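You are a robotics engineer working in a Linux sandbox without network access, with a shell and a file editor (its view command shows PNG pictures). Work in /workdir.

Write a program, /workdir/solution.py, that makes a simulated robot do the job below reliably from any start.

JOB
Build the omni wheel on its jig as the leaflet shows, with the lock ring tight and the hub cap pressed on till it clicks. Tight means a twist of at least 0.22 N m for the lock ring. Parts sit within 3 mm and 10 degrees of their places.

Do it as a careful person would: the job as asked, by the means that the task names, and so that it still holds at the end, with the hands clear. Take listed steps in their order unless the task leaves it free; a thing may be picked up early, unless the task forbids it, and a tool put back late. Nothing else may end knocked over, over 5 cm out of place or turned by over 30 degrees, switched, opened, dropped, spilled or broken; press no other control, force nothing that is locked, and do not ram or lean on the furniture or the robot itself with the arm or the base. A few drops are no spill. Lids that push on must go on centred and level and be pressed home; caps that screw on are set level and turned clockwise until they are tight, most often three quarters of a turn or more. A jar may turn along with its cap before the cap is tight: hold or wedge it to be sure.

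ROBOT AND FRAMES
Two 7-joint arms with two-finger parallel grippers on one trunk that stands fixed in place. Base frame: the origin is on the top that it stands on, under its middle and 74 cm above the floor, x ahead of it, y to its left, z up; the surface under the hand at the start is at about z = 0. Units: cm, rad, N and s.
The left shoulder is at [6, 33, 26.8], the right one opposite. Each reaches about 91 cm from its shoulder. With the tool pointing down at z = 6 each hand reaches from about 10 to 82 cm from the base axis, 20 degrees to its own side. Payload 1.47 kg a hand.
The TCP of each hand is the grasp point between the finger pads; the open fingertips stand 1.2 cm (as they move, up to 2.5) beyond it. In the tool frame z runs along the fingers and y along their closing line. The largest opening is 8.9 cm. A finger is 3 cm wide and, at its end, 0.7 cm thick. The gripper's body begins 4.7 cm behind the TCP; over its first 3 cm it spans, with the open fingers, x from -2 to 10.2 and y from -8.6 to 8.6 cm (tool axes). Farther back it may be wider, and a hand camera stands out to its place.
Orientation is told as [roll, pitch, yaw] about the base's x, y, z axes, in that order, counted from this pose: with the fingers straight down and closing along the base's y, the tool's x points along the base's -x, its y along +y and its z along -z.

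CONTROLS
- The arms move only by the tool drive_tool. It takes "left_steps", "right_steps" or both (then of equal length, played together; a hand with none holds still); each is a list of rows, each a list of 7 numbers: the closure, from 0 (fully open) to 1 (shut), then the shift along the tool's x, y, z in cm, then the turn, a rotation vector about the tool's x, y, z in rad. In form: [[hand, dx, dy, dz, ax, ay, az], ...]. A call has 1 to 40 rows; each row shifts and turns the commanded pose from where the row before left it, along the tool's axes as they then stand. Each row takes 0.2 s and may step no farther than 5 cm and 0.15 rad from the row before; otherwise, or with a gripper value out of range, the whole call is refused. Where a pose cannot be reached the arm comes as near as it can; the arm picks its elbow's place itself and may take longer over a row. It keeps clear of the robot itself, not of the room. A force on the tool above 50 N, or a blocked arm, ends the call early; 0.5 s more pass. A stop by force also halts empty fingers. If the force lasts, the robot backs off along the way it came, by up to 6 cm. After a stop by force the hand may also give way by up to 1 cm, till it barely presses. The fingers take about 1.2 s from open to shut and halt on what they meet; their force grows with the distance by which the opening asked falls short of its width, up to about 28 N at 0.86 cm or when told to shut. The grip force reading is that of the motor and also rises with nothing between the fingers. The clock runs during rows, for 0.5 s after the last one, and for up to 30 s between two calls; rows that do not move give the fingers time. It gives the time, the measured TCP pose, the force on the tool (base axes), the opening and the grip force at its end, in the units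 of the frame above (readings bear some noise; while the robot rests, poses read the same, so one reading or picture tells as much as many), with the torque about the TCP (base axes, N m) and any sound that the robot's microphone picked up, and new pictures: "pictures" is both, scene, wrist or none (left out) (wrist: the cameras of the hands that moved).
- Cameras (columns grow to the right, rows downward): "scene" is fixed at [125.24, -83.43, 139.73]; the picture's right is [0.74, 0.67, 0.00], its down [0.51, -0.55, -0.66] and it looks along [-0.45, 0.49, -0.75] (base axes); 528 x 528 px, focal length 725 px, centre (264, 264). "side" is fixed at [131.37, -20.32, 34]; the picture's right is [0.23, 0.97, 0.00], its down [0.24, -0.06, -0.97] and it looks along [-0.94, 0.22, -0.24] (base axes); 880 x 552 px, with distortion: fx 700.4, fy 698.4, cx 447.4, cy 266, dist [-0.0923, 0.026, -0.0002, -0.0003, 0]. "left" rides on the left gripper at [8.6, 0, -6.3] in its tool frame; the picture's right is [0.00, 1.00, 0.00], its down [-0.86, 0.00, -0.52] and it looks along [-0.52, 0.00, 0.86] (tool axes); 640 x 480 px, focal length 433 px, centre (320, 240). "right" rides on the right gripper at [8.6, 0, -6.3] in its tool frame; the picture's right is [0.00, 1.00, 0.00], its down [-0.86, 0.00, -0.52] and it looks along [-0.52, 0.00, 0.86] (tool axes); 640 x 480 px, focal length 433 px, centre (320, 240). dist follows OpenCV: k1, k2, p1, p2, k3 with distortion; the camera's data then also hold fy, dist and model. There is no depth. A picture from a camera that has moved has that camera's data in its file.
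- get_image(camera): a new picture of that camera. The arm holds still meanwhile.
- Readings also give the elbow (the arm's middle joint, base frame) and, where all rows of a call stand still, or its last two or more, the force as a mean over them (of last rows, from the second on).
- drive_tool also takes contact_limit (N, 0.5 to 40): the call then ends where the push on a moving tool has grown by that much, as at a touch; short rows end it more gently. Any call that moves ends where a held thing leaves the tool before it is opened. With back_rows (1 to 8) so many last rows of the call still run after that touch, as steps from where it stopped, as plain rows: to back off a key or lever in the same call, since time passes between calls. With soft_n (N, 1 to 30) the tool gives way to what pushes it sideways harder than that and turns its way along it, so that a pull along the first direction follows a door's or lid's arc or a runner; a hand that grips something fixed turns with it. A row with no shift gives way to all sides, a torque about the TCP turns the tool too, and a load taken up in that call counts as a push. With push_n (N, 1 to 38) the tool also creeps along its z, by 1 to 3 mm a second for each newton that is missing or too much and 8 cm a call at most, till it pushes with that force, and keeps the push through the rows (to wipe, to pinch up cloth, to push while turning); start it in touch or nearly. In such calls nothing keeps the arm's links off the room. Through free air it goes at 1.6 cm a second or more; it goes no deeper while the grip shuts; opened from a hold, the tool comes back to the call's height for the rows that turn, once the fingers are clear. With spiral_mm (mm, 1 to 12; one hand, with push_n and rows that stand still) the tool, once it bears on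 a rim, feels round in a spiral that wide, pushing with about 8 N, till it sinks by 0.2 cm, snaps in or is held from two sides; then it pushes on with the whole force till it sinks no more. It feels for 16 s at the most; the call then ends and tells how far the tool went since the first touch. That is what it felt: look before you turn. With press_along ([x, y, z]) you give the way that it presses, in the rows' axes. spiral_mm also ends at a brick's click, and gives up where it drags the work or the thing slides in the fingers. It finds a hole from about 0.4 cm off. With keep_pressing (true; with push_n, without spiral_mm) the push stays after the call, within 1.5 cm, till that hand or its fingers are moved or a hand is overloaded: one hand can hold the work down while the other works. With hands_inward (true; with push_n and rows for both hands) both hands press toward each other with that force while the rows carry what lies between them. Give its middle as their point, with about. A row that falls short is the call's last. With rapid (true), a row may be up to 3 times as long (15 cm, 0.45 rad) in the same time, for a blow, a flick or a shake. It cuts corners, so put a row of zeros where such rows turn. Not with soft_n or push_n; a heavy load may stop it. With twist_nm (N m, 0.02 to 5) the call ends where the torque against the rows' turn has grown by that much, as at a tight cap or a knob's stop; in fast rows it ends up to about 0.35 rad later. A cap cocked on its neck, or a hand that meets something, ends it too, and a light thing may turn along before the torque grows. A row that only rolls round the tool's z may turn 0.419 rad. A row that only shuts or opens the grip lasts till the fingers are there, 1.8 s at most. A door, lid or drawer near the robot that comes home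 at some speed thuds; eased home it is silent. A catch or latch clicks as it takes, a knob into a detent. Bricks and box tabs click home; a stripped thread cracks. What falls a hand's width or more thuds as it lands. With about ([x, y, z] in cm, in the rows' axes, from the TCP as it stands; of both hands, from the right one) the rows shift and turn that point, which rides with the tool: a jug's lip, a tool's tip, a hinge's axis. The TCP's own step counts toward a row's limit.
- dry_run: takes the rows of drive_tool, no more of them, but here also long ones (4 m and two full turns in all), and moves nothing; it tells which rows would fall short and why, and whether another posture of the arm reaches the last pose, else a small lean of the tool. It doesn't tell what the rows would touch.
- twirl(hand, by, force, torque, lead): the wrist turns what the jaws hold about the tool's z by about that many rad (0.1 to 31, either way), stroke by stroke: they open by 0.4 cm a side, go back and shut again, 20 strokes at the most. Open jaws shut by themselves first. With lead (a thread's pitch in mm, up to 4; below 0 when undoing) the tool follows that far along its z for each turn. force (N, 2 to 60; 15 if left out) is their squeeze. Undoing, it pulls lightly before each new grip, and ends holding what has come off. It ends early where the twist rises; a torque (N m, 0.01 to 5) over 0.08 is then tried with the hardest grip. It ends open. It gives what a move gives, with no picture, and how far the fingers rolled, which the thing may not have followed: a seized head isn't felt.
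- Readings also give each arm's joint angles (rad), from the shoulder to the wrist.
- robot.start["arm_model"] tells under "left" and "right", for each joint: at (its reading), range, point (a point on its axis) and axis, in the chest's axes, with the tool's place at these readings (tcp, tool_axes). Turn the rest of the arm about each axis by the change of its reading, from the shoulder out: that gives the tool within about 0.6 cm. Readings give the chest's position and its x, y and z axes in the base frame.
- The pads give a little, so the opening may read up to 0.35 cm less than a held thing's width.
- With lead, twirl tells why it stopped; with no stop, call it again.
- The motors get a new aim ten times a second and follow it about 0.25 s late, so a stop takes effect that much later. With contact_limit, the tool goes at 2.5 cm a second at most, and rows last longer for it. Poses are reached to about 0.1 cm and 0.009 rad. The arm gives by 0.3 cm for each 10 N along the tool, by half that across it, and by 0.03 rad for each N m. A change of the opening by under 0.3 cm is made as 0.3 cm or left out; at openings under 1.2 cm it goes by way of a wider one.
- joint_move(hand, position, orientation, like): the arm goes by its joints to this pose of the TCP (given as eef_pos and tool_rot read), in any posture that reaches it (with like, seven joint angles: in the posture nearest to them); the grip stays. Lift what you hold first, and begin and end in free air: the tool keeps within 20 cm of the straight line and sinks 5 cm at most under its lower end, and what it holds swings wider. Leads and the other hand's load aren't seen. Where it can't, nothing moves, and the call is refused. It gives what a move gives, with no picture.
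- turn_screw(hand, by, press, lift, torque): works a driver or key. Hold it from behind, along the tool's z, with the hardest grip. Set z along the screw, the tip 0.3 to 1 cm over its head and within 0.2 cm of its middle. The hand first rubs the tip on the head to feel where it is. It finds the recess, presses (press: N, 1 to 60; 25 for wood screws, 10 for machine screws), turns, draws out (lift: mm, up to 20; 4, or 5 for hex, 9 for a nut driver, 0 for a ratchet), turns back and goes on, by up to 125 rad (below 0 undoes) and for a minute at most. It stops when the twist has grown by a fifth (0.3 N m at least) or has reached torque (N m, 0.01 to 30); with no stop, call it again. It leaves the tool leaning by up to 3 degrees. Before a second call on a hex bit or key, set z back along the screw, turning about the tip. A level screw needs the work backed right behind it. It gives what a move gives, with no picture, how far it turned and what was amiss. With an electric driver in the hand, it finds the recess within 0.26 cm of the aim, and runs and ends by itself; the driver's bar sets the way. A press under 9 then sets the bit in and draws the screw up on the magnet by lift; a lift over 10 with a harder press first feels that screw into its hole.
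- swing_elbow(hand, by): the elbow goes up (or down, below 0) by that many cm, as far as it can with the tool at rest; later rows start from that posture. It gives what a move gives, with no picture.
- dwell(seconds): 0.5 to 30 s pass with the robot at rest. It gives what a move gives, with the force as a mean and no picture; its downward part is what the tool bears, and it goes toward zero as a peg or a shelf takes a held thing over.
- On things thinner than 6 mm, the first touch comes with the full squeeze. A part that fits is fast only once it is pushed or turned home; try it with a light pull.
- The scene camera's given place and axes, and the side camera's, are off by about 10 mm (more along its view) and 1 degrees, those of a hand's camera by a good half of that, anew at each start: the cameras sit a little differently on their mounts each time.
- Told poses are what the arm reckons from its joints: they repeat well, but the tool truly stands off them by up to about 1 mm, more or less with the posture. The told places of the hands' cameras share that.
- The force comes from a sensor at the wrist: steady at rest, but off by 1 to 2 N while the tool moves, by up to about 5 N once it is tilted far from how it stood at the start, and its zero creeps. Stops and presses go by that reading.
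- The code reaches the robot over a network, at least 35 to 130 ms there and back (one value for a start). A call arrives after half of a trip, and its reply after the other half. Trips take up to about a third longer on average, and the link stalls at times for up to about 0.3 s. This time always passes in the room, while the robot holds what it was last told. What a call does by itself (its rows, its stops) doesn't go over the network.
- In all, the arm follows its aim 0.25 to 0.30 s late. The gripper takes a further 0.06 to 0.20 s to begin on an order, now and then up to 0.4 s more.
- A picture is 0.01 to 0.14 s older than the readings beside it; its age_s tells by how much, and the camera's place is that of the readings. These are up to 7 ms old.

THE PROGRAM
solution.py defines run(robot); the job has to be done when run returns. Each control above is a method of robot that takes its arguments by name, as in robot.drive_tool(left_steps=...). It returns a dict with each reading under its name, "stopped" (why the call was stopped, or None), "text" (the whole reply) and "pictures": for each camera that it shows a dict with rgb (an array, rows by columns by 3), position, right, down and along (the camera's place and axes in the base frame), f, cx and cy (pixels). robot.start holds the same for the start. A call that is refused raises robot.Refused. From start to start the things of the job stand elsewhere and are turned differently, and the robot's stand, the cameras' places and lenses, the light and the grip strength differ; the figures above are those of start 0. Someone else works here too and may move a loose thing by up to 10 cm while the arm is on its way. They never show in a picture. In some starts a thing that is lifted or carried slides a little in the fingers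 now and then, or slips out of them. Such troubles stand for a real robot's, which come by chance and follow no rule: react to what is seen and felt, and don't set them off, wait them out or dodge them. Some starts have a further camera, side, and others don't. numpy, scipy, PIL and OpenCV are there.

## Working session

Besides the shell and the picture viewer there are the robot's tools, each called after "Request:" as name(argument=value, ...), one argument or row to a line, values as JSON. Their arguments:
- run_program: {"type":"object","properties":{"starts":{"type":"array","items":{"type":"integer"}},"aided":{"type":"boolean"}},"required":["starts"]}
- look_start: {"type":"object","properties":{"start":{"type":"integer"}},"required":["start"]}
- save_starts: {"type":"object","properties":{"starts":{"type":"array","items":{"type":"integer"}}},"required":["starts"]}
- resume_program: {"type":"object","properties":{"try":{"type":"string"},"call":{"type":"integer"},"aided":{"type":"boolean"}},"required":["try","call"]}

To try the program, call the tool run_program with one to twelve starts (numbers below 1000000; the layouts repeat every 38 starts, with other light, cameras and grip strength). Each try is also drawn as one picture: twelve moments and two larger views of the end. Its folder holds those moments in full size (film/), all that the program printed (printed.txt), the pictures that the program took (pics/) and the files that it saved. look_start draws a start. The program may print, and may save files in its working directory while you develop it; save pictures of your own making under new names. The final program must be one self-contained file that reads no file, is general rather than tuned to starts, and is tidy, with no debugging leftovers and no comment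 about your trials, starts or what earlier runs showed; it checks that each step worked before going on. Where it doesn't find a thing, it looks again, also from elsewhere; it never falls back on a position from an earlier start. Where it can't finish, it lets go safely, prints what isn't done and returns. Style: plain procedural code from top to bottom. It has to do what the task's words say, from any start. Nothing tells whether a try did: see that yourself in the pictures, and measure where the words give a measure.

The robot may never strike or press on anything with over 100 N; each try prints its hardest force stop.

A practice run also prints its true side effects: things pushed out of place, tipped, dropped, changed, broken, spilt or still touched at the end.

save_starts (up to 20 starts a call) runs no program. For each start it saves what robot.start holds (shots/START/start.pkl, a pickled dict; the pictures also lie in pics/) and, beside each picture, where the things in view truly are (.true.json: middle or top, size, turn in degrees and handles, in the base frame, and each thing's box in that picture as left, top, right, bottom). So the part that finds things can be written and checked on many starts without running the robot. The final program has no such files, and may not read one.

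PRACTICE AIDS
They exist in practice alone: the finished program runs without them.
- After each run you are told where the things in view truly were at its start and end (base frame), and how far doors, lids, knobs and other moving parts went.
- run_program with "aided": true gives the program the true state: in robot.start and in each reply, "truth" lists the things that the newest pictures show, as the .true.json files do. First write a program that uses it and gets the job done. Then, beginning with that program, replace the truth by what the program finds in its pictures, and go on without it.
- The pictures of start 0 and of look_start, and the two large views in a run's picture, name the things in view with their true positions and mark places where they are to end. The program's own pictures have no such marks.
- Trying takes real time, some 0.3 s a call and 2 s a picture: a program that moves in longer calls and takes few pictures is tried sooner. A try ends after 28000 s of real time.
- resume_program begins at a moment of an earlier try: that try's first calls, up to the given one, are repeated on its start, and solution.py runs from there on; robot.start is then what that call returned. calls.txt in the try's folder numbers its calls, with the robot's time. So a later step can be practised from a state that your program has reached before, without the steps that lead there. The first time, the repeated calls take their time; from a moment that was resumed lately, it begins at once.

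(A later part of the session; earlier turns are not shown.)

```bash
cd /workdir && cat src/g_job.py
```

```text
# ---------------------------------------------------------------- handling parts

PARTS = {"hub": 1, "grooved plate": 1, "roller": 6, "cover plate": 1, "lock ring": 1, "hub cap": 1}
# width in the fingers, opening round it, height of the fingertips over the part's origin, turn of the tool on it
GRIP = {"hub": (2.8, 5.4, 1.6, np.pi / 6), "grooved plate": (6.8, 8.2, 0.15, np.pi / 2),
        "roller": (2.67, 4.0, -0.3, 0.0), "cover plate": (4.28, 6.0, 0.55, 0.0),
        "lock ring": (4.55, 6.2, 0.25, 0.0), "hub cap": (2.76, 4.5, 0.4, 0.0)}
PLATE_BY_RIM = (4.8, 6.2, 0.3, np.pi / 2)  # leaning fingers reach the rim round the plate's hole with their corners
# width and height of the band by which a part is gripped after a fall
ROUND = {"hub": (4.38, 0.6), "lock ring": (4.55, 0.56), "hub cap": (2.76, 0.56)}
# the greatest lean of the fingers with which a part can be built in
DIRECT = {"hub": 0.35, "grooved plate": 0.0, "roller": 0.45, "cover plate": 0.25, "lock ring": 0.0, "hub cap": 0.25}
# heights of the part's origin where it first meets the wheel and where it comes to stand, and what it is aimed by
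SEAT = {"hub": (JIG_POST, JIG_SEAT, "jig"), "grooved plate": (8.1, 3.7, "hub"),
        "roller": (5.3, 4.3, "grooved plate"), "cover plate": (8.1, 4.6, "grooved plate"),
        "lock ring": (8.1, 6.9, "cover plate"), "hub cap": (8.1, 8.0, "lock ring")}
HOME = {"lock ring": 6.0, "hub cap": 7.4}  # heights once screwed down or pressed on
STRUCK = {"grooved plate": "hub", "roller": "roller", "cover plate": "roller"}  # what a falling part may knock loose
PITCH = 0.15
TWIST = 0.35  # N m, safely above the 0.22 that counts as tight
ROLLER_DROP = 0.7  # the spokes keep the fingers from going lower
CANT = 0.22
HOVER = 9.0


def grip_of(kind, tilt):
    return PLATE_BY_RIM if kind == "grooved plate" and tilt else GRIP[kind]


def holds(kind, tilt):
    """Poses of the tool, in the part's frame, that grip it with the fingers leaning by this much."""
    width, _, tips, first = grip_of(kind, tilt)
    corner = 1.5 * np.sign(tilt)
    middling = np.clip(0.45 / np.tan(2 * abs(tilt) + 1e-6), -0.3, 1.2)  # keeps the line of contact well inside the pads
    lean = shift(x=-np.sign(tilt) * middling) @ leaning(tilt) @ shift(x=corner, z=-tip_reach(width))
    step = SIXTH if kind == "cover plate" else PERIOD[kind] or np.pi / 6
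    return [shift(z=tips, yaw=first + yaw) @ DOWN @ lean for yaw in np.arange(0, 2 * np.pi - 0.01, step)]


def upright_lean(load):
    """The lean of the tool at which a load so held stands upright."""
    return np.arctan2(load[0, 2], -load[2, 2])


def righting_holds(kind, pose):
    """Holds on a round part in any attitude; the closing line is level, so that leaning the tool turns it upright."""
    width, height = ROUND[kind]
    centre, axis = apply(pose, (0, 0, height)), pose[:3, 2]
    room = centre[2] - lowest(kind, pose) - 0.12
    deep = np.clip(room - 0.3, 0.3, 0.6)
    for yaw in COMPASS if abs(axis[2]) > 0.97 else np.arctan2(axis[1], axis[0]) + np.array([0, np.pi]):
        for lean in (0.0, 0.25, -0.25, 0.5, -0.5, 0.75, 1.05):
            overhang = (room - deep * np.cos(lean)) / max(abs(np.sin(lean)), 0.01)
            pads = shift(x=np.sign(lean) * np.clip(1.5 - overhang, -0.3, 1.25), z=deep - tip_reach(width))
            hold = np.linalg.inv(pose) @ shift(*centre, yaw) @ DOWN @ leaning(lean) @ pads
            needed = upright_lean(np.linalg.inv(hold))
            left = abs(needed - np.clip(needed, -0.5, 1.05))
            yield 8 * max(left - 0.45, 0) + 6 * (left > 1.7) + 2 * abs(lean), (width, width + 1.7), [hold], False


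def grips(kind, pose):
    """The ways to take a part, the best first: (cost, width and opening, holds, whether it can be built in so held)."""
    if kind in ROUND and not resting(kind, pose) and (kind != "hub" or pose[2, 2] < 0.9):
        return sorted(righting_holds(kind, pose), key=lambda grip: grip[0])
    tilts = (0.0, 0.1, -0.1, 0.2, -0.2, 0.3, -0.3, 0.4, -0.4, 0.5, -0.5, 0.6, -0.6, 0.75, -0.75, 0.9, 1.05)
    most = DIRECT[kind] if resting(kind, pose) else -1.0
    return [(8 * abs(tilt), grip_of(kind, tilt)[:2], holds(kind, tilt), abs(tilt) <= most)
            for tilt in tilts if kind != "grooved plate" or not 0 < abs(tilt) < 0.45]


def seats(kind, cant=0.0):
    """The poses at which the part may be let go on the wheel; a roller and the hand may be canted toward the hub."""
    _, height, under = SEAT[kind]
    base = BUILT[under][1]
    if kind == "roller":
        weight = np.exp(1j * SIXTH * np.arange(6))  # the loose plate tips if its load is more lopsided than one roller
        lopsided = np.abs(weight + sum(weight[k] for k in range(6) if ("roller", k) in BUILT))
        empty = [k for k in range(6) if ("roller", k) not in BUILT]
        empty = [k for k in empty if lopsided[k] < 1.1] or empty
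        return [bay(k) @ frame((0, 0, ROLLER_DROP + 2.2 * cant), spin(0, -cant) @ spin(2, turn))
                for k in empty for turn in (0, np.pi)]
    return [shift(*base[:2, 3], height, heading(base) + yaw)
            for yaw in np.arange(0, 2 * np.pi - 0.01, PERIOD[kind] or np.pi / 12)]


def bay(k):
    plate = BUILT["grooved plate"][1]
    return shift(*plate[:2, 3], SEAT["roller"][1], heading(plate) + k * SIXTH) @ shift(x=ROLLER_ORBIT, yaw=np.pi / 2)


def way_down(hand, kind, hold, targets, height, ignore):
    """The easiest of these targets to bring a part down to from this far above: (cost, postures, target)."""
    extra = hand_balls(GRIP[kind][0] + 1.0, (kind, np.linalg.inv(hold)))
    ways = [[lift(target, z) @ target @ hold for z in (height, height / 2, 0)] for target in targets]
    options = [(*posture(hand, way, extra, ignore, -0.5), target) for way, target in zip(ways, targets)]
    return min(options, key=lambda option: option[0])


def way_to_seat(hand, kind, hold):
    height = SEAT[kind][0] + (6 if kind in ("hub", "roller") else 4) - seats(kind)[0][2, 3]
    cost, postures, seat = way_down(hand, kind, hold, seats(kind), height, obstacles("built"))
    if postures is None and kind == "roller":
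        cost, postures, seat = way_down(hand, kind, hold, seats(kind, CANT), height, obstacles("built"))
        cost += 3.5
    return cost, postures, seat


def plan_grip(kind, pose, variety):
    """The best way to take the part: (hand, hold, width and opening, postures, whether it can be built in so held).

    With variety, ways that cost up to so much more get their chance too.
    """
    furnish(kind, pose)
    back = frame(HOVER / 2 * (np.eye(3) if kind in ROUND else pose)[:3, 2]) @ pose
    way, passes = (shift(z=HOVER / 2) @ back, back, pose), [[], obstacles("loose")]
    if not resting(kind, pose):
        under, low = ([name for name in obstacles("built") if ROOM[name][-1, 3] < level]
                      for level in (lowest(kind, pose) + 0.5, apply(pose, middle_of(kind))[2]))
        most = low + [name for name in obstacles("built") if name[1] != "hub"]
        passes = [under] + [some + obstacles("loose") for some in (under, low, most)]
    best = (np.inf, None)
    for ignore in passes:
        for price, jaws, options, buildable in grips(kind, pose):
            for hand in NOW["ready"] if price < best[0] else ():
                reached = [(*posture(hand, [at @ hold for at in way], hand_balls(jaws[1]), ignore, -0.6), hold)
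                           for hold in options]
                cost, postures, hold = min(reached, key=lambda option: option[0] + DICE.uniform(0, variety))
                if postures is not None:
                    onward = min(way_to_seat(hand, kind, hold)[0], 9) if buildable else 9 * resting(kind, pose)
                    cost += price + onward + DICE.uniform(0, variety) + (hand != NOW["busy"]) + NOW[hand]["setbacks"]
                    best = min(best, (cost, (hand, hold, jaws, postures, onward < 9)), key=lambda option: option[0])
        if best[1]:
            NOW["busy"] = best[1][0]
            return best[1]
    raise Trouble("no hand reaches it")


def take(kind, guess, variety):
    """Looks at the part, grips it and lifts it. Gives the hand and whether it can go straight on to the wheel."""
    hand, _, (_, wide), postures, _ = plan_grip(kind, guess, variety)
    travel(hand, postures, wide)
    first = look(hand)
    note(first)
    pose = locate(first, kind, guess)
    if pose is None:
        raise Trouble("it is not where it seemed to be")
    hand, hold, (width, wide), postures, direct = plan_grip(kind, pose, variety)
    travel(hand, postures, wide)
    glide(hand, shift(z=4.5) @ pose @ hold)
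    second = look(hand)
    screens = hiding()
    pose, _ = fit_round([first, second], kind, pose, freedom(kind, 1.0, 1.0, 0.0, 0.2), screens, (14, 9, 5, 3, 2.5))
    for level in np.array([0.0, BOARD_TOP]) + ROLLER_R * (kind == "roller"):
        if abs(pose[2, 3] - level) < 0.4:
            pose = shift(z=level - pose[2, 3]) @ pose
    pose, share = fit([second], kind, pose, freedom(kind, 1.0, 0.0, 0.0, 0.2), screens, WIDE)
    if share < SURE[kind]:
        note(second)
        raise Trouble("it has been moved")
    goal = pose @ hold
    glide(hand, shift(z=4.5) @ goal)
    if glide(hand, goal, contact_limit=5) and tool(hand)[2, 3] > goal[2, 3] + 0.3:
        raise Trouble("the fingers met something")
    set_jaws(hand, width - 1.3)
    shot = look(hand)
    pose, share = fit([shot], kind, pose, freedom(kind, 0.5, 0.0, 0.0, 0.1), screens, WIDE)
    if abs(opening(hand) - width) > 0.35 or share < 0.8 * SURE[kind]:
        raise Trouble("the grip is not right")
    forget(kind, pose)
    NOW[hand]["load"] = (kind, np.linalg.inv(tool(hand)) @ pose)
    NOW[hand]["gripped"] = (NOW[hand]["load"][1], *seen_in_hand(hand, shot))
    NOW["origin"] = pose
    rise(hand, HOVER)
    return hand, direct


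def seen_in_hand(hand, shot, enough=0.0):
    """The load's pose in the tool's frame as the picture shows it, and how well it shows.

    It is looked for further along the pads until enough of its outline shows.
    """
    kind, load = NOW[hand]["load"]
    slack = [0.5, 0.05, 0.5, 0.01, 0.2, 0.01]
    best = fit([shot], kind, tool(hand) @ load, slack, (), (5, 3, 2.5), about=tool(hand))
    for _ in range(60):
        if best[1] < enough:
            slid = tool(hand) @ nudge(DICE.uniform((-0.4, 0, -0.3, 0, -0.15, 0), (0.4, 0, 1.0, 0, 0.15, 0)))
            best = max(best, fit([shot], kind, slid @ load, slack, (), WIDE, about=slid), key=lambda item: item[1])
    return np.linalg.inv(tool(hand)) @ best[0], best[1]


def check_load(hand, shot):
    """Corrects the load's pose by what it has slid since it was gripped; gives the tool's pose in the part's frame.

    A picture tells little along the line of sight, so a change along it counts as a slide downward as far as it can.
    """
    kind, (load, before, usual) = NOW[hand]["load"][0], NOW[hand]["gripped"]
    after, share = seen_in_hand(hand, shot, 0.8 * usual)
    if share < 0.62 * usual:
        raise Trouble("it has shifted in the fingers")
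    change = between(before, after)
    sight = apply(np.linalg.inv(before), EYE[:3, 3])
    sight /= np.linalg.norm(sight)
    change[:3] -= sight * np.clip(change[:2] @ sight[:2] / (sight[:2] @ sight[:2]), -0.35, 0.35)
    change[3:] *= np.linalg.norm(change[3:]) > (0.1 if kind == "roller" else 0.05)
    NOW[hand]["load"] = (kind, load @ nudge(change))
    return np.linalg.inv(load @ nudge(change))


def load_at(hand):
    return tool(hand) @ NOW[hand]["load"][1]


def let_go(hand, height):
    kind, pose = NOW[hand]["load"][0], load_at(hand)
    set_jaws(hand, opening(hand) + (0.75 if kind == "roller" else 1.1))
    NOW[hand]["load"] = None
    glide(hand, lift(pose, height) @ NOW[hand]["aim"])
    return pose


def put_down(hand):
    """Lowers the held part till it stands and lets go of it."""
    kind = NOW[hand]["load"][0]
    for height, pace, force in ((1.5, 0.5, 4), (-0.4, 0.2, 3)):
        if glide(hand, shift(z=height - lowest(kind, load_at(hand))) @ tool(hand), pace=pace, contact_limit=force):
            break
    remember(kind, let_go(hand, HOVER))


def free_spots(kind, here):
    """Free spots between things that are known to stand on the table, the handiest first."""
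    furnish(sure=0.7)
    jig = BUILT["jig"][1]
    marks = [NOW["origin"], jig, shift(14, -33), shift(14, 33)]
    marks += [pose for seen in SEEN.values() for score, pose in seen if score > 1.8]
    spots = DICE.dirichlet(np.full(len(marks), 1.5 / len(marks)), 600) @ np.array([mark[:3, 3] for mark in marks])
    spots[:, 2] = 0.5
    gaps = [gap_to(faces, spots[:, None], 0) - 4 * (name in ("leaflet", *HANDS)) for name, faces in ROOM.items()]
    spare = np.min(gaps + [np.linalg.norm(spots, axis=1) - 12], 0) - radius_of(kind)
    cost = cdist(spots, [jig[:3, 3], here[:3, 3]]) @ (1, 0.3) + 8 * np.maximum(4 - spare, 0)
    furnish()
    chosen = []
    for i in np.argsort(cost):
        if spare[i] > 0.8 and all(np.linalg.norm(spots[i, :2] - other) > 2.5 for other in chosen):
            chosen.append(spots[i, :2])
    return chosen[:40]


def set_aside(hand):
    """Stands the held part, as nearly upright as may be, on a free spot from which a hand can bring it to the wheel."""
    kind, load = NOW[hand]["load"]
    hold, plain = np.linalg.inv(load), holds(kind, 0.0)[0]
    lean = upright_lean(load)
    if abs(lean - np.clip(lean, -0.5, 1.05)) > 1.8:  # it can't even be stood on its edge, so it is laid down flat
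        lean = wrap(lean + np.pi)
    spots = free_spots(kind, load_at(hand))
    builders = [other for other in NOW["ready"] if way_to_seat(other, kind, plain)[0] < 7]
    for lean in dict.fromkeys(np.clip(lean, [-0.75, -0.5, -0.3], [1.05, 0.85, 0.6])):
        rest = DOWN @ leaning(lean) @ load
        rest[:3, 3] = 0
        fingers = apply(rest @ hold, np.vstack(finger_shapes(opening(hand))))
        rest[2, 3] = -min(lowest(kind, rest), fingers[:, 2].min())
        for x, y in spots:
            targets = [shift(x, y, 0, yaw) @ rest for yaw in COMPASS]
            cost, postures, target = way_down(hand, kind, hold, targets, HOVER, ())
            uprights = [shift(x, y, ROLLER_R * (kind == "roller"), heading(target) + yaw) for yaw in (0, np.pi)]
            onward = (way_down(other, kind, plain, uprights, HOVER, ())[0] for other in builders)
            if cost < 3 + 3 * abs(lean) and any(price < 3.5 for price in onward):
                travel(hand, postures)
                glide(hand, shift(z=3.8) @ target @ hold)
                return put_down(hand)
    raise Trouble("there is no free spot for it")


def retrieve(kind, guess, variety):
    """Finds a part that has fallen or lies askew and, unless it stands well on the table, stands it there."""
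    pose = examine(kind, guess)
    forget(kind, pose)
    remember(kind, pose)
    if resting(kind, pose):
        return
    hand, hold, (width, wide), postures, _ = plan_grip(kind, pose, variety)
    ROOM["loose", kind] = prism(pose, corners_of(kind))
    travel(hand, postures, wide)
    if glide(hand, tool_at(hand, postures[1]), contact_limit=5):
        raise Trouble("the fingers met something")
    glide(hand, pose @ hold, pace=0.25, contact_limit=4)
    set_jaws(hand, width - 1.3)
    if abs(opening(hand) - width) > 0.4:
        raise Trouble("the grip is not right")
    forget(kind, pose)
    NOW[hand]["load"] = (kind, np.linalg.inv(tool(hand)) @ pose)
    hold, axis = np.linalg.inv(NOW[hand]["load"][1]), BUILT["hub" if "hub" in BUILT else "jig"][1]
    if apart(pose, axis) < 1.2 and pose[2, 2] > 0.7 and kind != "roller":  # cocked, it would draw the hub up with it
        glide(hand, shift(*axis[:2, 3], pose[2, 3] + 0.4, heading(pose)) @ hold, contact_limit=8)
    elif "plate" in kind and pose[2, 2] < 0.7:
        glide(hand, pose @ shift(z=1.5) @ hold, contact_limit=8)
    if glide(hand, shift(z=HOVER + 1) @ tool(hand), contact_limit=12):
        remember(kind, let_go(hand, 3))
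        raise Trouble("it is caught on something")
    set_aside(hand)


# ---------------------------------------------------------------- building

def remeasure(shots, name, extra=()):
    """Measures a part on the jig anew; the hub and the plates have some play and may have turned."""
    kind, pose = BUILT[name]
    screens, slack = hiding(name) + list(extra), freedom(kind, 0.3, 0.0, 0.0, 0.1)
    best = (0.6 * SURE[kind], pose)
    for turn in (0.0, 0.06, -0.06, 0.12, -0.12) if PERIOD[kind] == SIXTH else (0.0,):
        found, share = fit(shots, kind, pose @ shift(yaw=turn), slack, screens, (7, 4, 3, 2.5))
        if share > best[0] and apart(found, pose) < 0.35:
            best = (share + 0.05, found)
    BUILT[name] = (kind, best[1])
    for k in range(6):
        if ("roller", k) in BUILT:
            BUILT["roller", k] = ("roller", bay(k))


def go_over_seat(hand, kind, hold):
    furnish()
    _, postures, seat = way_to_seat(hand, kind, hold)
    if postures is None:
        raise Blocked("the hand can't reach the seat")
    travel(hand, postures)
    return seat


def bring(hand):
    """Carries the held part to its seat and lowers it till it stands. Gives the seat."""
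    kind, load = NOW[hand]["load"]
    mouth, height, under = SEAT[kind]
    seat = go_over_seat(hand, kind, np.linalg.inv(load))
    for _ in range(3):
        shot = look(hand)
        hold = check_load(hand, shot)
        remeasure([shot], under, pieces(kind, load_at(hand), 1.05))
        seat = min(seats(kind) + seats(kind, CANT), key=lambda other: np.linalg.norm(between(seat, other)))
        above = shift(z=mouth + 0.7 - seat[2, 3]) @ seat
        glide(hand, above @ hold, contact_limit=8)
        hold = check_load(hand, look(hand))
        glide(hand, above @ hold, contact_limit=8)
        if kind == "roller":
            glide(hand, seat @ hold, pace=0.3, contact_limit=4)
        else:
            glide(hand, shift(z=-0.4) @ seat @ hold, pace=0.25, contact_limit=4)
            if load_at(hand)[2, 3] > height + (0.2 if kind == "lock ring" else 0.45):
                press(hand, 6, spiral_mm=4)
        if kind == "lock ring" and load_at(hand)[2, 3] < height - 0.3:
            NOW[hand]["load"] = (kind, turned_over(kind, NOW[hand]["load"][1]))
            raise Trouble("the thread doesn't take it this way up")
        if load_at(hand)[2, 3] < seat[2, 3] + (0.2 if kind == "roller" else 0.45):
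            return seat
        rise(hand, mouth + 4 - load_at(hand)[2, 3])
    raise Trouble("it doesn't go on")


def press(hand, force, **options):
    down = tool(hand)[:3, :3].T @ [0, 0, -1]
    drive(hand, [[NOW[hand]["closure"]] + [0.0] * 6] * 6, push_n=force, press_along=down.tolist(), **options)


def judge(shots, name, kind, seat):
    """Where the pictures show the part near its seat (None if they don't), and whether it is home."""
    slack = freedom(kind, 0.5, 0.5, 0.1 * (kind != "hub cap"), 0.1)  # the cap is too round to show a lean
    pose, share = fit(shots, kind, seat, slack, hiding(name), (12, 7, 4, 3, 2.5))
    if share < 0.6 * SURE[kind]:
        return None, False
    off = between(seat, pose)
    return pose, np.linalg.norm(off[:2]) < 0.35 and off[2] + 1.5 * np.linalg.norm(off[3:5]) < 0.3 and abs(off[5]) < 0.2


def inspect(kind):
    """Looks over the wheel from three sides and notes which parts of this kind are home, and which lie askew on it."""
    _, height, under = SEAT[kind]
    height = HOME.get(kind, height)
    shots = views_round((*BUILT[under][1][:2, 3], height + 1), 20)
    if kind == "roller":
        remeasure(shots, under)
    base = BUILT[under][1]
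    on_axis = shift(*base[:2, 3], height, heading(base))
    spots = {(kind, k): bay(k) for k in range(6)} if kind == "roller" else {kind: on_axis}
    for name, seat in spots.items():
        pose, home = judge(shots, name, kind, seat)
        was_home = BUILT.pop(name, None)
        if home:
            BUILT[name] = (kind, seat if kind == "roller" else shift(*pose[:2, 3], height, heading(pose)))
        elif was_home or pose is not None:
            remember(kind, seat)


def screw_on(hand, seat):
    """Runs the lock ring down in long strokes and tightens it; tells whether it came tight."""
    width, hold = GRIP["lock ring"][0], holds("lock ring", 0.0)[0]
    set_jaws(hand, width + 1.2)
    if not NOW[hand]["load"]:
        seat = go_over_seat(hand, "lock ring", hold)
        glide(hand, seat @ hold)
    NOW[hand]["load"] = None
    rolls = np.linspace(-2.8, 2.8, 15)
    sweep = np.c_[np.tile(joints(hand)[:6], (len(rolls), 1)), SIDE[hand] * rolls]
    make_room(hand, sweep)
    barred = rolls[leeway(hand, sweep, hand_balls(width + 1.2), obstacles("built")) < 0.3]
    first = barred[barred < roll(hand)].max(initial=-3.2) + 0.4
    last = barred[barred > roll(hand)].min(initial=3.2) - 0.4

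    def roll_to(angle, **options):
        turn = angle - roll(hand)
        steps = int(abs(turn) / 0.4) + 1
        rows = [[NOW[hand]["closure"], 0, 0, 0, 0, 0, turn / steps] for _ in range(steps)]
        lead = PITCH * turn / (2 * np.pi) if options else 0.0
        rows.insert(steps // 2, [NOW[hand]["closure"], 0, 0, lead, 0, 0, 0])
        NOW[hand]["aim"] = NOW[hand]["aim"] @ shift(z=lead, yaw=turn)
        return drive(hand, rows, **options)

    def new_grip(angle):
        set_jaws(hand, width + 1.2)
        roll_to(angle)
        glide(hand, shift(*seat[:2, 3], HOME["lock ring"] + 0.15, heading(NOW[hand]["aim"] @ DOWN)) @ hold)

    left = 2 * np.pi * ((seat[2, 3] - HOME["lock ring"]) / PITCH - 0.6)
    while left > 0.1 and last - first > 1:
        new_grip(first)
        set_jaws(hand, width - 1.3)
        if roll_to(min(last, first + left), twist_nm=0.2):
            break
        left -= last - first
    for _ in range(8):
        new_grip((first + last) / 2)
        stopped = order("twirl", hand=hand, by=6.3, force=20, torque=TWIST, lead=10 * PITCH)
        if "rose to the torque" in str(stopped):
            break
    set_jaws(hand, width + 1.6)
    rise(hand, 6)
    return "rose to the torque" in str(stopped)


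def tighten(hand, seat):
    """Screws the lock ring on and gives its pose. It isn't pulled at, for the whole wheel might come with it.

    Only a ring that spins freely on the cover plate is given up as loose: it lies the wrong way up.
    """
    for _ in range(3):
        try:
            tight = screw_on(hand, seat)
            inspect("lock ring")
            if count("lock ring"):
                return BUILT["lock ring"][1] if tight else turned_over(*BUILT.pop("lock ring"))
        except Trouble as trouble:
            print(f"lock ring: {trouble}")
            recover()
    raise Trouble("the lock ring doesn't come tight on its seat")


def press_on(hand, seat):
    """Presses the hub cap home, in the fingers first and then, if it hasn't clicked, with their tips."""
    for force in (10, 16):
        if "snap" not in NOW["heard"]:
            press(hand, force)
    let_go(hand, 6)
    if "snap" not in NOW["heard"]:
        set_jaws(hand, 0.0)
        tips = shift(*seat[:2, 3], seat[2, 3] + CAP_HIGH + tip_reach(0.0), heading(tool(hand) @ DOWN)) @ DOWN
        glide(hand, shift(z=1.0) @ tips)
        glide(hand, shift(z=-1.0) @ tips, pace=0.25, contact_limit=4)
        press(hand, 30)
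        rise(hand, 6)
    if "snap" in NOW["heard"]:
        BUILT["hub cap"] = ("hub cap", shift(*seat[:2, 3], HOME["hub cap"]))


def build_in(hand):
    """Puts the held part on its seat and gives the seat. The lock ring stays in the fingers, to be screwed on."""
    kind, NOW["heard"] = NOW[hand]["load"][0], ""
    seat = bring(hand)
    if kind == "hub cap":
        press_on(hand, seat)
    elif kind != "lock ring":
        let_go(hand, 6)
    return seat


def recover():
    """Leaves both hands empty and above the things on the table."""
    for hand in HANDS:
        for step in (set_aside, put_down):
            if NOW[hand]["load"] and opening(hand) > OPEN * (1 - NOW[hand]["closure"]) + 0.6:
                with contextlib.suppress(Trouble):
                    rise(hand, max(0.1, 10 - load_at(hand)[2, 3]))
                    step(hand)
        if NOW[hand]["load"]:
            remember(NOW[hand]["load"][0], frame((*load_at(hand)[:2, 3], ASKEW), load_at(hand)[:3, :3]))
            NOW[hand]["load"] = None
            order("dwell", seconds=2)
        if tool(hand)[2, 3] < 11:
            with contextlib.suppress(Trouble):
                set_jaws(hand, min(OPEN, opening(hand) + 1))
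                rise(hand, 13 - tool(hand)[2, 3])


def count(kind):
    return sum(other == kind for other, _ in BUILT.values())


def due():
    """The kinds of part that are still to go on, in their order."""
    return [kind for kind, number in PARTS.items() if count(kind) < number]


def mount(kind):
    """Fetches one part of this kind and builds it in, trying again where a step fails."""
    before = count(kind)
    for hand in HANDS:
        NOW[hand]["setbacks"] = 0
    for attempt, guess in zip(range(24), places(kind)):
        direct, seat = False, None
        try:
            if resting(kind, guess):
                hand, direct = take(kind, guess, 0.3 * attempt)
                if direct:
                    seat = build_in(hand)
                else:
                    set_aside(hand)
            else:
                retrieve(kind, guess, 0.3 * attempt)
                if kind in STRUCK:
                    inspect(STRUCK[kind])
        except Trouble as trouble:
            print(f"{kind}: {trouble}")
            if isinstance(trouble, Blocked):
                NOW[NOW["busy"]]["setbacks"] += 5
                SEEN[kind].append((1.0, guess))
            else:
                doubt(kind, guess)
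            recover()
        if kind == "lock ring" and seat is not None:
            seat = tighten(hand, seat)
        elif kind != "lock ring" and direct and count(kind) == before:
            inspect(kind)
        if count(kind) > before:
            SEEN[kind] = [(score, pose) for score, pose in SEEN[kind] if kind == "roller" and resting(kind, pose)]
        elif seat is not None:
            print(f"{kind}: it isn't home")
            remember(kind, seat)
        if count(kind) > before or due()[0] != kind:
            return
    raise Trouble(f"the {kind} could not be put on")


def run(robot):
    try:
        survey(robot)
        for _ in range(3 * sum(PARTS.values())):
            if due():
                mount(due()[0])
    except Trouble as trouble:
        print(f"Stopped: {trouble}.")
    recover()
    for hand in HANDS:
        if tool(hand)[2, 3] < 20:
            with contextlib.suppress(Trouble):
                rise(hand, 22 - tool(hand)[2, 3])
    print(f"Not put on: {', '.join(due())}." if due() else "The wheel is built.")
```

```bash
cd /workdir && python3 build.py final && cp solution.py fallback_036.py && cat src/a_head.py src/b_shapes.py src/f_find.py
```

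```text
1818 lines
"""Builds the omni wheel on its jig: hub, grooved plate, six rollers, cover plate, lock ring, hub cap.

Lengths are in cm and angles in rad. A pose is a 4 x 4 matrix in the base frame.
"""
import contextlib

import cv2
import numpy as np
from scipy.sparse.csgraph import dijkstra
from scipy.spatial.distance import cdist
from scipy.spatial.transform import Rotation

HANDS = ("left", "right")
SIXTH = np.pi / 3
DICE = np.random.default_rng(0)


class Trouble(Exception):
    """A step did not work out."""


class Blocked(Trouble):
    """An arm could not go where it was meant to."""


# ---------------------------------------------------------------- poses

def spin(axis, angle):
    """Rotation matrices about x, y or z (axis 0, 1, 2) for one angle or an array of them."""
    angle = np.asarray(angle, float)
    i, j = (axis + 1) % 3, (axis + 2) % 3
    m = np.zeros(angle.shape + (3, 3))
    m[..., axis, axis] = 1
    m[..., i, i] = m[..., j, j] = np.cos(angle)
    m[..., j, i] = np.sin(angle)
    m[..., i, j] = -np.sin(angle)
    return m


def frame(position=(0, 0, 0), rotation=np.eye(3)):
    pose = np.eye(4)
    pose[:3, :3], pose[:3, 3] = rotation, position
    return pose


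def shift(x=0.0, y=0.0, z=0.0, yaw=0.0):
    return frame((x, y, z), spin(2, yaw))


def nudge(six):
    return frame(six[:3], Rotation.from_rotvec(six[3:6]).as_matrix())


def between(a, b):
    """Shift and rotation vector that lead from pose a to pose b, in the axes of a."""
    step = np.linalg.inv(a) @ b
    return np.r_[step[:3, 3], Rotation.from_matrix(step[:3, :3]).as_rotvec()]


def apply(pose, points):
    return np.asarray(points, float) @ pose[:3, :3].T + pose[:3, 3]


def heading(pose):
    return np.arctan2(pose[1, 0], pose[0, 0])


def wrap(angle, period=2 * np.pi):
    return (angle + period / 2) % period - period / 2


def apart(a, b):
    return np.linalg.norm(a[:2, 3] - b[:2, 3])


def lift(pose, height):
    """A shift along the axis of a thing that stands about upright, else straight up."""
    return shift(*height * (pose if pose[2, 2] > 0.95 else np.eye(4))[:3, 2])


def leaning(angle):
    return frame(rotation=spin(1, angle))


DOWN = frame(rotation=np.diag([-1.0, 1.0, -1.0]))


# ---------------------------------------------------------------- shapes: lists of convex pieces, from the top down

def turned(profile, sides=48, x=0.0, y=0.0):
    """Corner points of a round or hexagonal body; the profile lists (distance to the flats, height)."""
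    a = (np.arange(sides) + 0.5) * 2 * np.pi / sides
    k = 1 / np.cos(np.pi / sides)
    return np.vstack([np.c_[x + k * r * np.cos(a), y + k * r * np.sin(a), np.full(sides, z)] for r, z in profile])


def slab(corners, low, high):
    return np.array([(x, y, z) for z in (low, high) for x, y in corners], float)


def oblong(half_x, half_y, low, high):
    return slab([(-half_x, -half_y), (half_x, -half_y), (half_x, half_y), (-half_x, half_y)], low, high)


def spoked(height):
    """A plate with a hexagonal hole and six spokes; a roller's bay lies along x."""
    rim = [(6.34 * np.sin(a), 6.34 * np.cos(a)) for a in np.linspace(-0.232, 0.232, 5)]
    sector = [slab(rim + [(0.42, 4.38), (-0.42, 4.38)], 0, height),
              slab([(-0.42, 2.3), (0.42, 2.3), (0.42, 4.5), (-0.42, 4.5)], 0, height),
              slab([(1.46, -0.843), (2.4, -1.386), (2.4, 1.386), (1.46, 0.843)], 0, height)]
    return [piece @ spin(2, k * SIXTH) for k in range(6) for piece in sector]


JIG_SEAT, JIG_POST = 2.5, 3.8
JIG_HALF = (8.49, 4.47)
SCREWS = [(x, y) for x in (-7.44, 7.44) for y in (-3.42, 3.42)]
FLANGE, PLATE_THICK, COVER_THICK, COVER_HIGH, HUB_HIGH = 1.2, 0.9, 0.4, 1.4, 5.6
RING_HIGH, CAP_HIGH = 1.12, 1.5
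ROLLER_R, ROLLER_ORBIT, BOARD_TOP = 1.35, 5.2, 1.0
BARREL = [(1.355 - 0.109 * z * z, z) for z in np.linspace(-1.58, 1.58, 9)]

SHAPES = {
    "jig": [*(turned([(0.425, 1.03)], 24, x, y) for x, y in SCREWS),
            turned([(2.04, 2.36)]), oblong(*JIG_HALF, 0, 0.82)],
    "hub": [turned([(0.575, HUB_HIGH)]), turned([(0.7, 4.89), (0.7, 5.35), (0.575, HUB_HIGH)]),
            turned([(1.095, 3.44), (1.095, 4.66), (0.96, 4.89)]),
            turned([(1.41, 3.09), (1.15, 3.44)], 6), turned([(1.41, FLANGE), (1.41, 3.09)], 6),
            turned([(2.19, FLANGE)]), turned([(2.19, 0), (2.19, FLANGE)]), turned([(2.19, 0)])],
    "grooved plate": spoked(PLATE_THICK),
    "cover plate": spoked(COVER_THICK) + [turned([(2.17, 0), (2.17, COVER_HIGH)])],
    "roller": [turned(BARREL, 32) @ spin(1, np.pi / 2)],
    "lock ring": [turned([(2.26, 0), (2.26, RING_HIGH)])],
    "hub cap": [turned([(1.36, 0), (1.36, 1.12), (1.3, 1.24), (0.75, 1.4), (0.3, CAP_HIGH)])],
    "board": [oblong(8.0, 7.8, 0, BOARD_TOP)],
}
COLOUR = {"jig": "black", "hub": "metal", "grooved plate": "black", "cover plate": "red", "roller": "green",
          "lock ring": "blue", "hub cap": "yellow", "board": "wood"}
PERIOD = {"jig": np.pi, "hub": SIXTH, "grooved plate": SIXTH, "cover plate": SIXTH, "roller": np.pi,
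          "lock ring": 0.0, "hub cap": 0.0, "board": np.pi / 2}
SURE = {"jig": 0.55, "hub": 0.4, "grooved plate": 0.45, "cover plate": 0.5, "roller": 0.55, "lock ring": 0.55,
        "hub cap": 0.55}  # the share of a part's outline that has to show for it to count as seen

LEAFLET_FACE = frame((0, -9.5, 0.2), spin(0, 1.082))
LEAFLET = np.array([(x, y, z) for x in (-21, 21) for y, z in ((-9.65, 0), (4.6, 26.7), (9.65, 0))])
LEAFLET_PRINT = {"black": [(-17.7, 23.2), (-13, 22.2), (5, 23.6), (-8, 3.1), (-14, 4.7), (13.7, 6.6), (6, 3.1)],
                 "red": [(-15, 14.7), (-10, 6.4), (9.9, 7.3), (9.9, 2.3)],
                 "green": [(15.2, 22.3), (15.4, 24.5), (-10.4, 4.9), (-13, 6.1), (7.1, 4.8), (12.6, 4.8)],
                 "blue": [(-6.1, 14.3), (-4, 14.3), (-1, 17.6)],
                 "yellow": [(5, 14.3), (9, 17.6), (9.9, 4.8), (-10.2, 8.3)],
                 "blank": [(15, 14), (18, 11), (13, 11), (13, 17), (0, 4), (-3, 7.5), (2.5, 6), (-18, 8), (-17, 2),
                           (17.5, 5), (10, 28.5), (17, 28.5), (-8.7, 15.5), (1, 14.5), (-9, 24), (-18, 19.5),
                           (9.5, 23.5)]}


def corners_of(kind):
    return np.vstack(SHAPES[kind])


def middle_of(kind):
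    return (corners_of(kind).min(0) + corners_of(kind).max(0)) / 2


def radius_of(kind):
    return np.linalg.norm(corners_of(kind)[:, :2], axis=1).max()


def lowest(kind, pose):
    return apply(pose, corners_of(kind))[:, 2].min()


def turned_over(kind, pose):
    return pose @ shift(*middle_of(kind)) @ leaning(np.pi) @ shift(*-middle_of(kind))


def tip_reach(width):
    """How far the fingertips stand beyond the TCP at this opening."""
    return 1.2 + np.sqrt(5.5 ** 2 - (width / 2 - 0.89) ** 2) - 4.2


def finger_shapes(width):
    tip = tip_reach(width)
    side = [(-0.03, 0.03), (0.75, 0.03), (1.2, -2.0), (3.2, -6.0), (-0.03, -6.0)]
    return [np.array([(x, s * (width / 2 + y), tip + z) for x in (-1.53, 1.53) for y, z in side]) for s in (-1, 1)]




# ---------------------------------------------------------------- finding things

SEEN = {kind: [] for kind in SHAPES}  # (score, pose) of the loose things; the score is over 1 if seen from close by
BUILT = {}  # name: (kind, pose) of the jig and of the parts on it
COMPASS = np.arange(12) * np.pi / 6
ABOUT = np.array([0, 0.3, -0.3, 0.6, -0.6])
ASKEW = 3.0  # the height noted for a part whose attitude is not known


def pieces(kind, pose, swell=1.0):
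    return [apply(pose, piece * swell) for piece in SHAPES[kind]]


def screens_for(kind):
    """What may be mistaken for a loose part of this kind."""
    alike = {"hub": ("jig",), "grooved plate": ("jig",), "roller": ("roller",)}.get(kind, ())
    return [NOW["leaflet"]] + [piece for part in BUILT.values() if part[0] in alike for piece in pieces(*part, 1.1)]


def hiding(name=None):
    """What may hide a part: the leaflet and the wheel, save for the part of this name."""
    return [NOW["leaflet"]] + [piece for other, part in BUILT.items() if other != name for piece in pieces(*part, 1.03)]


def note(shot):
    """Brings what is known of the loose things up to date with a picture."""
    close = shot["name"] in HANDS
    eye = camera(shot)
    middle, reach = (shift(*(eye[:2, 3] + 20 * eye[:2, 2])), 20 + eye[2, 3]) if close else (shift(35, 0), 70)

    def in_view(pose):
        corners = apply(pose, oblong(2, 2, 0, 2))
        return apart(pose, middle) < reach - 3 and visible(shot, corners[None], [NOW["leaflet"]]).all()

    for kind in SHAPES:
        if kind not in BUILT:
            level = shift(z=BOARD_TOP + ROLLER_R) if kind == "roller" else np.eye(4)
            found = spot(shot, kind, level @ middle, reach, screens_for(kind))
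            new = [(score + close, pose) for score, pose in found if score > 0.45]
            if close:
                unseen = [old for old in SEEN[kind] if not in_view(old[1])]
                SEEN[kind] = new + [old for old in unseen if all(apart(old[1], pose) > 3 for _, pose in new)]
            else:
                SEEN[kind] += [one for one in new if all(apart(one[1], pose) > 4 for _, pose in SEEN[kind])]


def furnish(wanted=None, place=None, sure=1.65):
    """Enters what stands on the table as obstacles, except for the wanted part at its place."""
    for name in [name for name in ROOM if name[0] in ("loose", "built")]:
        del ROOM[name]
    for kind, sightings in SEEN.items():
        for i, (score, pose) in enumerate(sightings):
            if score > sure and not (kind == wanted and (kind != "roller" or apart(pose, place) < 2.2)):
                ROOM["loose", kind, i] = prism(pose, corners_of(kind), -0.5 if kind == "roller" else 0.0)
    for name, (kind, pose) in BUILT.items():
        for top in {piece[:, 2].max() for piece in SHAPES[kind]} - {0.0}:
            layer = np.vstack([piece for piece in SHAPES[kind] if piece[:, 2].max() == top])
            ROOM["built", name, top] = prism(pose, layer, 0.2)


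def obstacles(group):
    return [name for name in ROOM if name[0] == group]


def fence(leaflet, margin):
    """Enters the leaflet and the wall behind it as obstacles."""
    NOW["leaflet"] = apply(leaflet, LEAFLET * (1.02 + 0.02 * margin))
    face = leaflet @ LEAFLET_FACE
    slope = np.r_[face[:3, 2], face[:3, 2] @ face[:3, 3]]
    ROOM["leaflet"] = np.vstack([prism(leaflet, LEAFLET), slope]) + [0, 0, 0, margin]
    back, arms = leaflet[:3, 1], NOW["arms at start"]
    wall = max(back @ leaflet[:3, 3] + 13.5 - margin, (arms[:, :3] @ back + arms[:, 3]).max() + 0.5)
    ROOM["wall"] = -np.array([np.r_[back, wall]])


def fixed_views():
    return [look(name) for name in NOW["robot"].start["pictures"] if name not in HANDS]


def turning_views():
    """Pictures all round from both hands, each raised and turned on the spot."""
    for hand in HANDS:
        with contextlib.suppress(Trouble):
            rise(hand, max(1.0, 36 - tool(hand)[2, 3]))
            for angle in np.copysign(1, roll(hand)) * np.array([2.5, 1.5, 0.5, -0.5, -1.5, -2.5]):
                glide(hand, tool(hand) @ shift(yaw=angle - roll(hand)))
                yield look(hand)
    yield from fixed_views()


def find_leaflet(shots):
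    """Fences the leaflet off if one of these pictures shows it; a picture from a hand counts for more."""
    found = [(shot["name"] in HANDS, score, pose) for shot in shots
             for score, pose in [spot_leaflet(shot)] if score > 0.42]
    if found:
        close, _, pose = max(found, key=lambda item: 0.2 * item[0] + item[1])
        fence(pose, 1.5 if close else 4.0)
        return close, pose


def wider_views(middle):
    """Looks further and further for what was not found: from the fixed cameras, then from all over the table."""
    yield
    for shot in fixed_views():
        note(shot)
    yield
    spots = [shift(x, y) for x in (8, 30, 52, 76) for y in (-66, -44, -22, 0, 22, 44, 66)]
    for place in [middle] + sorted(spots, key=lambda place: apart(place, middle)):
        if min(gap_to(ROOM[name], place[None, :3, 3], 0) for name in ("wall", "leaflet")) > 0:
            hand = "left" if place[1, 3] > 0 else "right"
            furnish()
            outward = np.arctan2(place[1, 3] + 33 * SIDE[hand], place[0, 3] - 6)
            shot = view(hand, place[:3, 3] * [1, 1, 0], 38, outward + np.array([0.7, -0.7, 1.4, -1.4, 2.2, -2.2, 3.1]))
            for shot in [shot] + fixed_views()[:1] if shot else []:
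                note(shot)
            yield


def views_round(point, far):
    """Pictures of a point from three sides, by whichever hand gets there."""
    furnish()
    for hand in sorted(NOW["ready"], key=lambda hand: hand != NOW["busy"]):
        turns = np.copysign(1, roll(hand)) * np.array([2.0, 0.0, -2.0]) + DICE.uniform(-0.3, 0.3)
        shots = [view(hand, point, far, yaw + ABOUT) for yaw in heading(tool(hand) @ DOWN) + roll(hand) - turns]
        shots = [shot for shot in shots if shot]
        if len(shots) >= 2:
            return shots
    raise Trouble("no hand gets a look at it")


def resting(kind, pose):
    """Whether the part stands upright on the table, or a roller lies level on the table or its board."""
    levels = ROLLER_R + np.array([0, BOARD_TOP]) if kind == "roller" else np.zeros(1)
    return np.abs(pose[2, 3] - levels).min() < 0.35 and pose[2, 2] > (0.96 if kind == "hub cap" else 0.997)


def remember(kind, pose):
    """Notes a place at which the part is to be looked for first."""
    if resting(kind, pose):
        pose = shift(*pose[:2, 3], pose[2, 3] * (kind == "roller"), heading(pose))
    SEEN[kind].append((4.0, pose))


def forget(kind, pose):
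    SEEN[kind] = [(score, other) for score, other in SEEN[kind] if kind == "roller" and apart(other, pose) > 2.2]


def doubt(kind, place):
    """Marks what was seen at this place as perhaps lying askew, by raising it off the table."""
    SEEN[kind] = [(score, shift(*pose[:2, 3], ASKEW) if apart(pose, place) < 2.2 and resting(kind, pose) else pose)
                  for score, pose in SEEN[kind]]


def examine(kind, guess):
    """The pose, in any attitude, of a part that has fallen near the guess."""
    known = [("roller", pose) for score, pose in SEEN["roller"] if score > 1.65 and resting("roller", pose)]
    alike = screens_for(kind) + [piece for part in known if kind == "roller" for piece in pieces(*part, 1.2)]
    if kind == "hub":  # it shows well against the jig's black base
        alike.pop()
    first = point = np.r_[guess[:2, 3], 2.0]
    for _ in range(6):
        shots = views_round(point, 38 if point is first else 24)
        for shot in shots:
            note(shot)
        pose, share = search(shots, kind, point, alike, hiding()[1:])
        if pose is None:
            break
        pose = shift(z=max(0.0, -lowest(kind, pose))) @ pose
        middle = apply(pose, middle_of(kind))
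        if point is first or np.linalg.norm(middle - point) > 5:
            point = middle
        elif share < (0.45 if kind == "grooved plate" else 0.62):
            alike, point = alike + pieces(kind, pose, 1.3), first
        elif kind == "roller":
            return shift(*middle, heading(pose)) @ leaning(-np.arcsin(pose[2, 0]))
        elif kind == "hub cap" and not bore_shows(shots, pose):
            return fit(shots, kind, turned_over(kind, pose), freedom(kind, 0.5, 0.5, 0.1), hiding())[0]
        else:  # the ring and the grooved plate look alike from both sides
            upward = {"lock ring": guess[:3, 2] + [0, 0, 0.5], "grooved plate": (0, 0, 1)}.get(kind, pose[:3, 2])
            return pose if pose[:3, 2] @ upward > 0 else turned_over(kind, pose)
    SEEN[kind].append((1.0, guess))
    raise Trouble("it is not to be seen there")


def places(kind):
    """Places where a thing may be, the likeliest first; a place counts for less each time that it is tried."""
    tried = []
    middle = next((pose for _, pose in SEEN[kind]), BUILT["jig"][1] if BUILT else shift(35, 0))
    for _ in wider_views(middle):
        for _ in range(12):
            merit = [score - min(3.0, 0.5 * sum(apart(pose, old) < 3 for old in tried)) for score, pose in SEEN[kind]]
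            if max(merit, default=0) < 0.45:
                break
            tried.append(SEEN[kind].pop(int(np.argmax(merit)))[1])
            yield tried[-1]


def locate(shot, kind, guess):
    """The exact pose of a loose part near the guess, or None."""
    found = [(score, pose) for score, pose in spot(shot, kind, guess, 13, screens_for(kind)) if score > 0.35]
    screens, slack = hiding(), freedom(kind, 1.0, 1.0 * (kind == "roller"), 0.0, 0.2)
    for _, pose in sorted(found, key=lambda item: 0.02 * apart(item[1], guess) - item[0])[:2]:
        pose = snap(shot, kind, pose, 1.0, 0.08 if "plate" in kind else PERIOD[kind] / 2, screens)
        pose, share = fit_round([shot], kind, pose, slack, screens, NARROW)
        if share > SURE[kind]:
            return pose


def calibrate(hand, jig):
    """Measures the jig from four sides, and with it how the hand's camera sits on its mount."""
    outward = np.arctan2(jig[1, 3] + 33 * SIDE[hand], jig[0, 3] - 6)
    shots, sense = [], -np.copysign(1, roll(hand))
    for turn, ahead, aside, far in ((0.8, 3, 5, 21), (2.3, -2, -5, 25), (-2.3, 3, -5, 20), (-0.8, -2, 5, 23)):
        yaw = outward + sense * turn
        shot = view(hand, apply(shift(*jig[:2, 3], 0, yaw), (ahead, aside, 0)), far, yaw + ABOUT)
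        if shot:
            shots.append(shot)
    if len(shots) >= 3:
        pose, share = fit(shots, "jig", jig, [1, 1, 0.02, 0.004, 0.004, 0.1], spans=(24, 18, *WIDE), mount=True)
        if share > SURE["jig"]:
            for shot in shots:
                note(shot)
            NOW["ready"].append(hand)
            return shift(*pose[:3, 3], heading(pose))
    MOUNT[hand] = np.zeros(6)


def survey(robot):
    """Finds the leaflet and the jig, and makes the hands' cameras exact."""
    NOW.update(robot=robot, reading=robot.start, heard="", busy=None, ready=[])
    for hand in HANDS:
        NOW[hand] = {"closure": 0.0, "load": None, "aim": tool(hand), "setbacks": 0}
        ROOM[hand] = prism(shift(6, -33 * SIDE[hand]), turned([(6.6, 1.3)]))
    NOW["arms at start"] = np.vstack([standing(hand) for hand in HANDS])
    shots = [shot_of(robot.start, name) for name in robot.start["pictures"]]
    leaflet = find_leaflet(shots) or next(filter(None, (find_leaflet([shot]) for shot in turning_views())), None)
    if not leaflet:
        raise Trouble("the leaflet is nowhere to be seen")
    for shot in sorted(shots, key=lambda shot: shot["name"] != "scene"):
        note(shot)
    for guess in places("jig"):
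        hands = sorted(HANDS, key=lambda hand: abs(apart(guess, shift(6, -33 * SIDE[hand])) - 45))
        yaws = sorted(COMPASS, key=lambda yaw: abs(wrap(yaw - heading(tool(hands[0]) @ DOWN))))
        shot = view(hands[0], guess[:3, 3], 32, yaws)
        found = spot(shot, "jig", guess, 12, [NOW["leaflet"]]) if shot else []
        jig = calibrate(hands[0], found[0][1]) if found and found[0][0] > 0.6 else None
        if jig is not None:
            break
    else:
        raise Trouble("the jig is nowhere to be seen")
    BUILT["jig"], SEEN["jig"], NOW["origin"] = ("jig", jig), [], jig
    furnish()
    face = leaflet[1] @ LEAFLET_FACE
    shot = view(hands[0], apply(face, (0, 3, 12)), 28, heading(face) + np.pi / 2 + ABOUT)
    find_leaflet([shot] if shot else [])
    calibrate(hands[1], jig)
```

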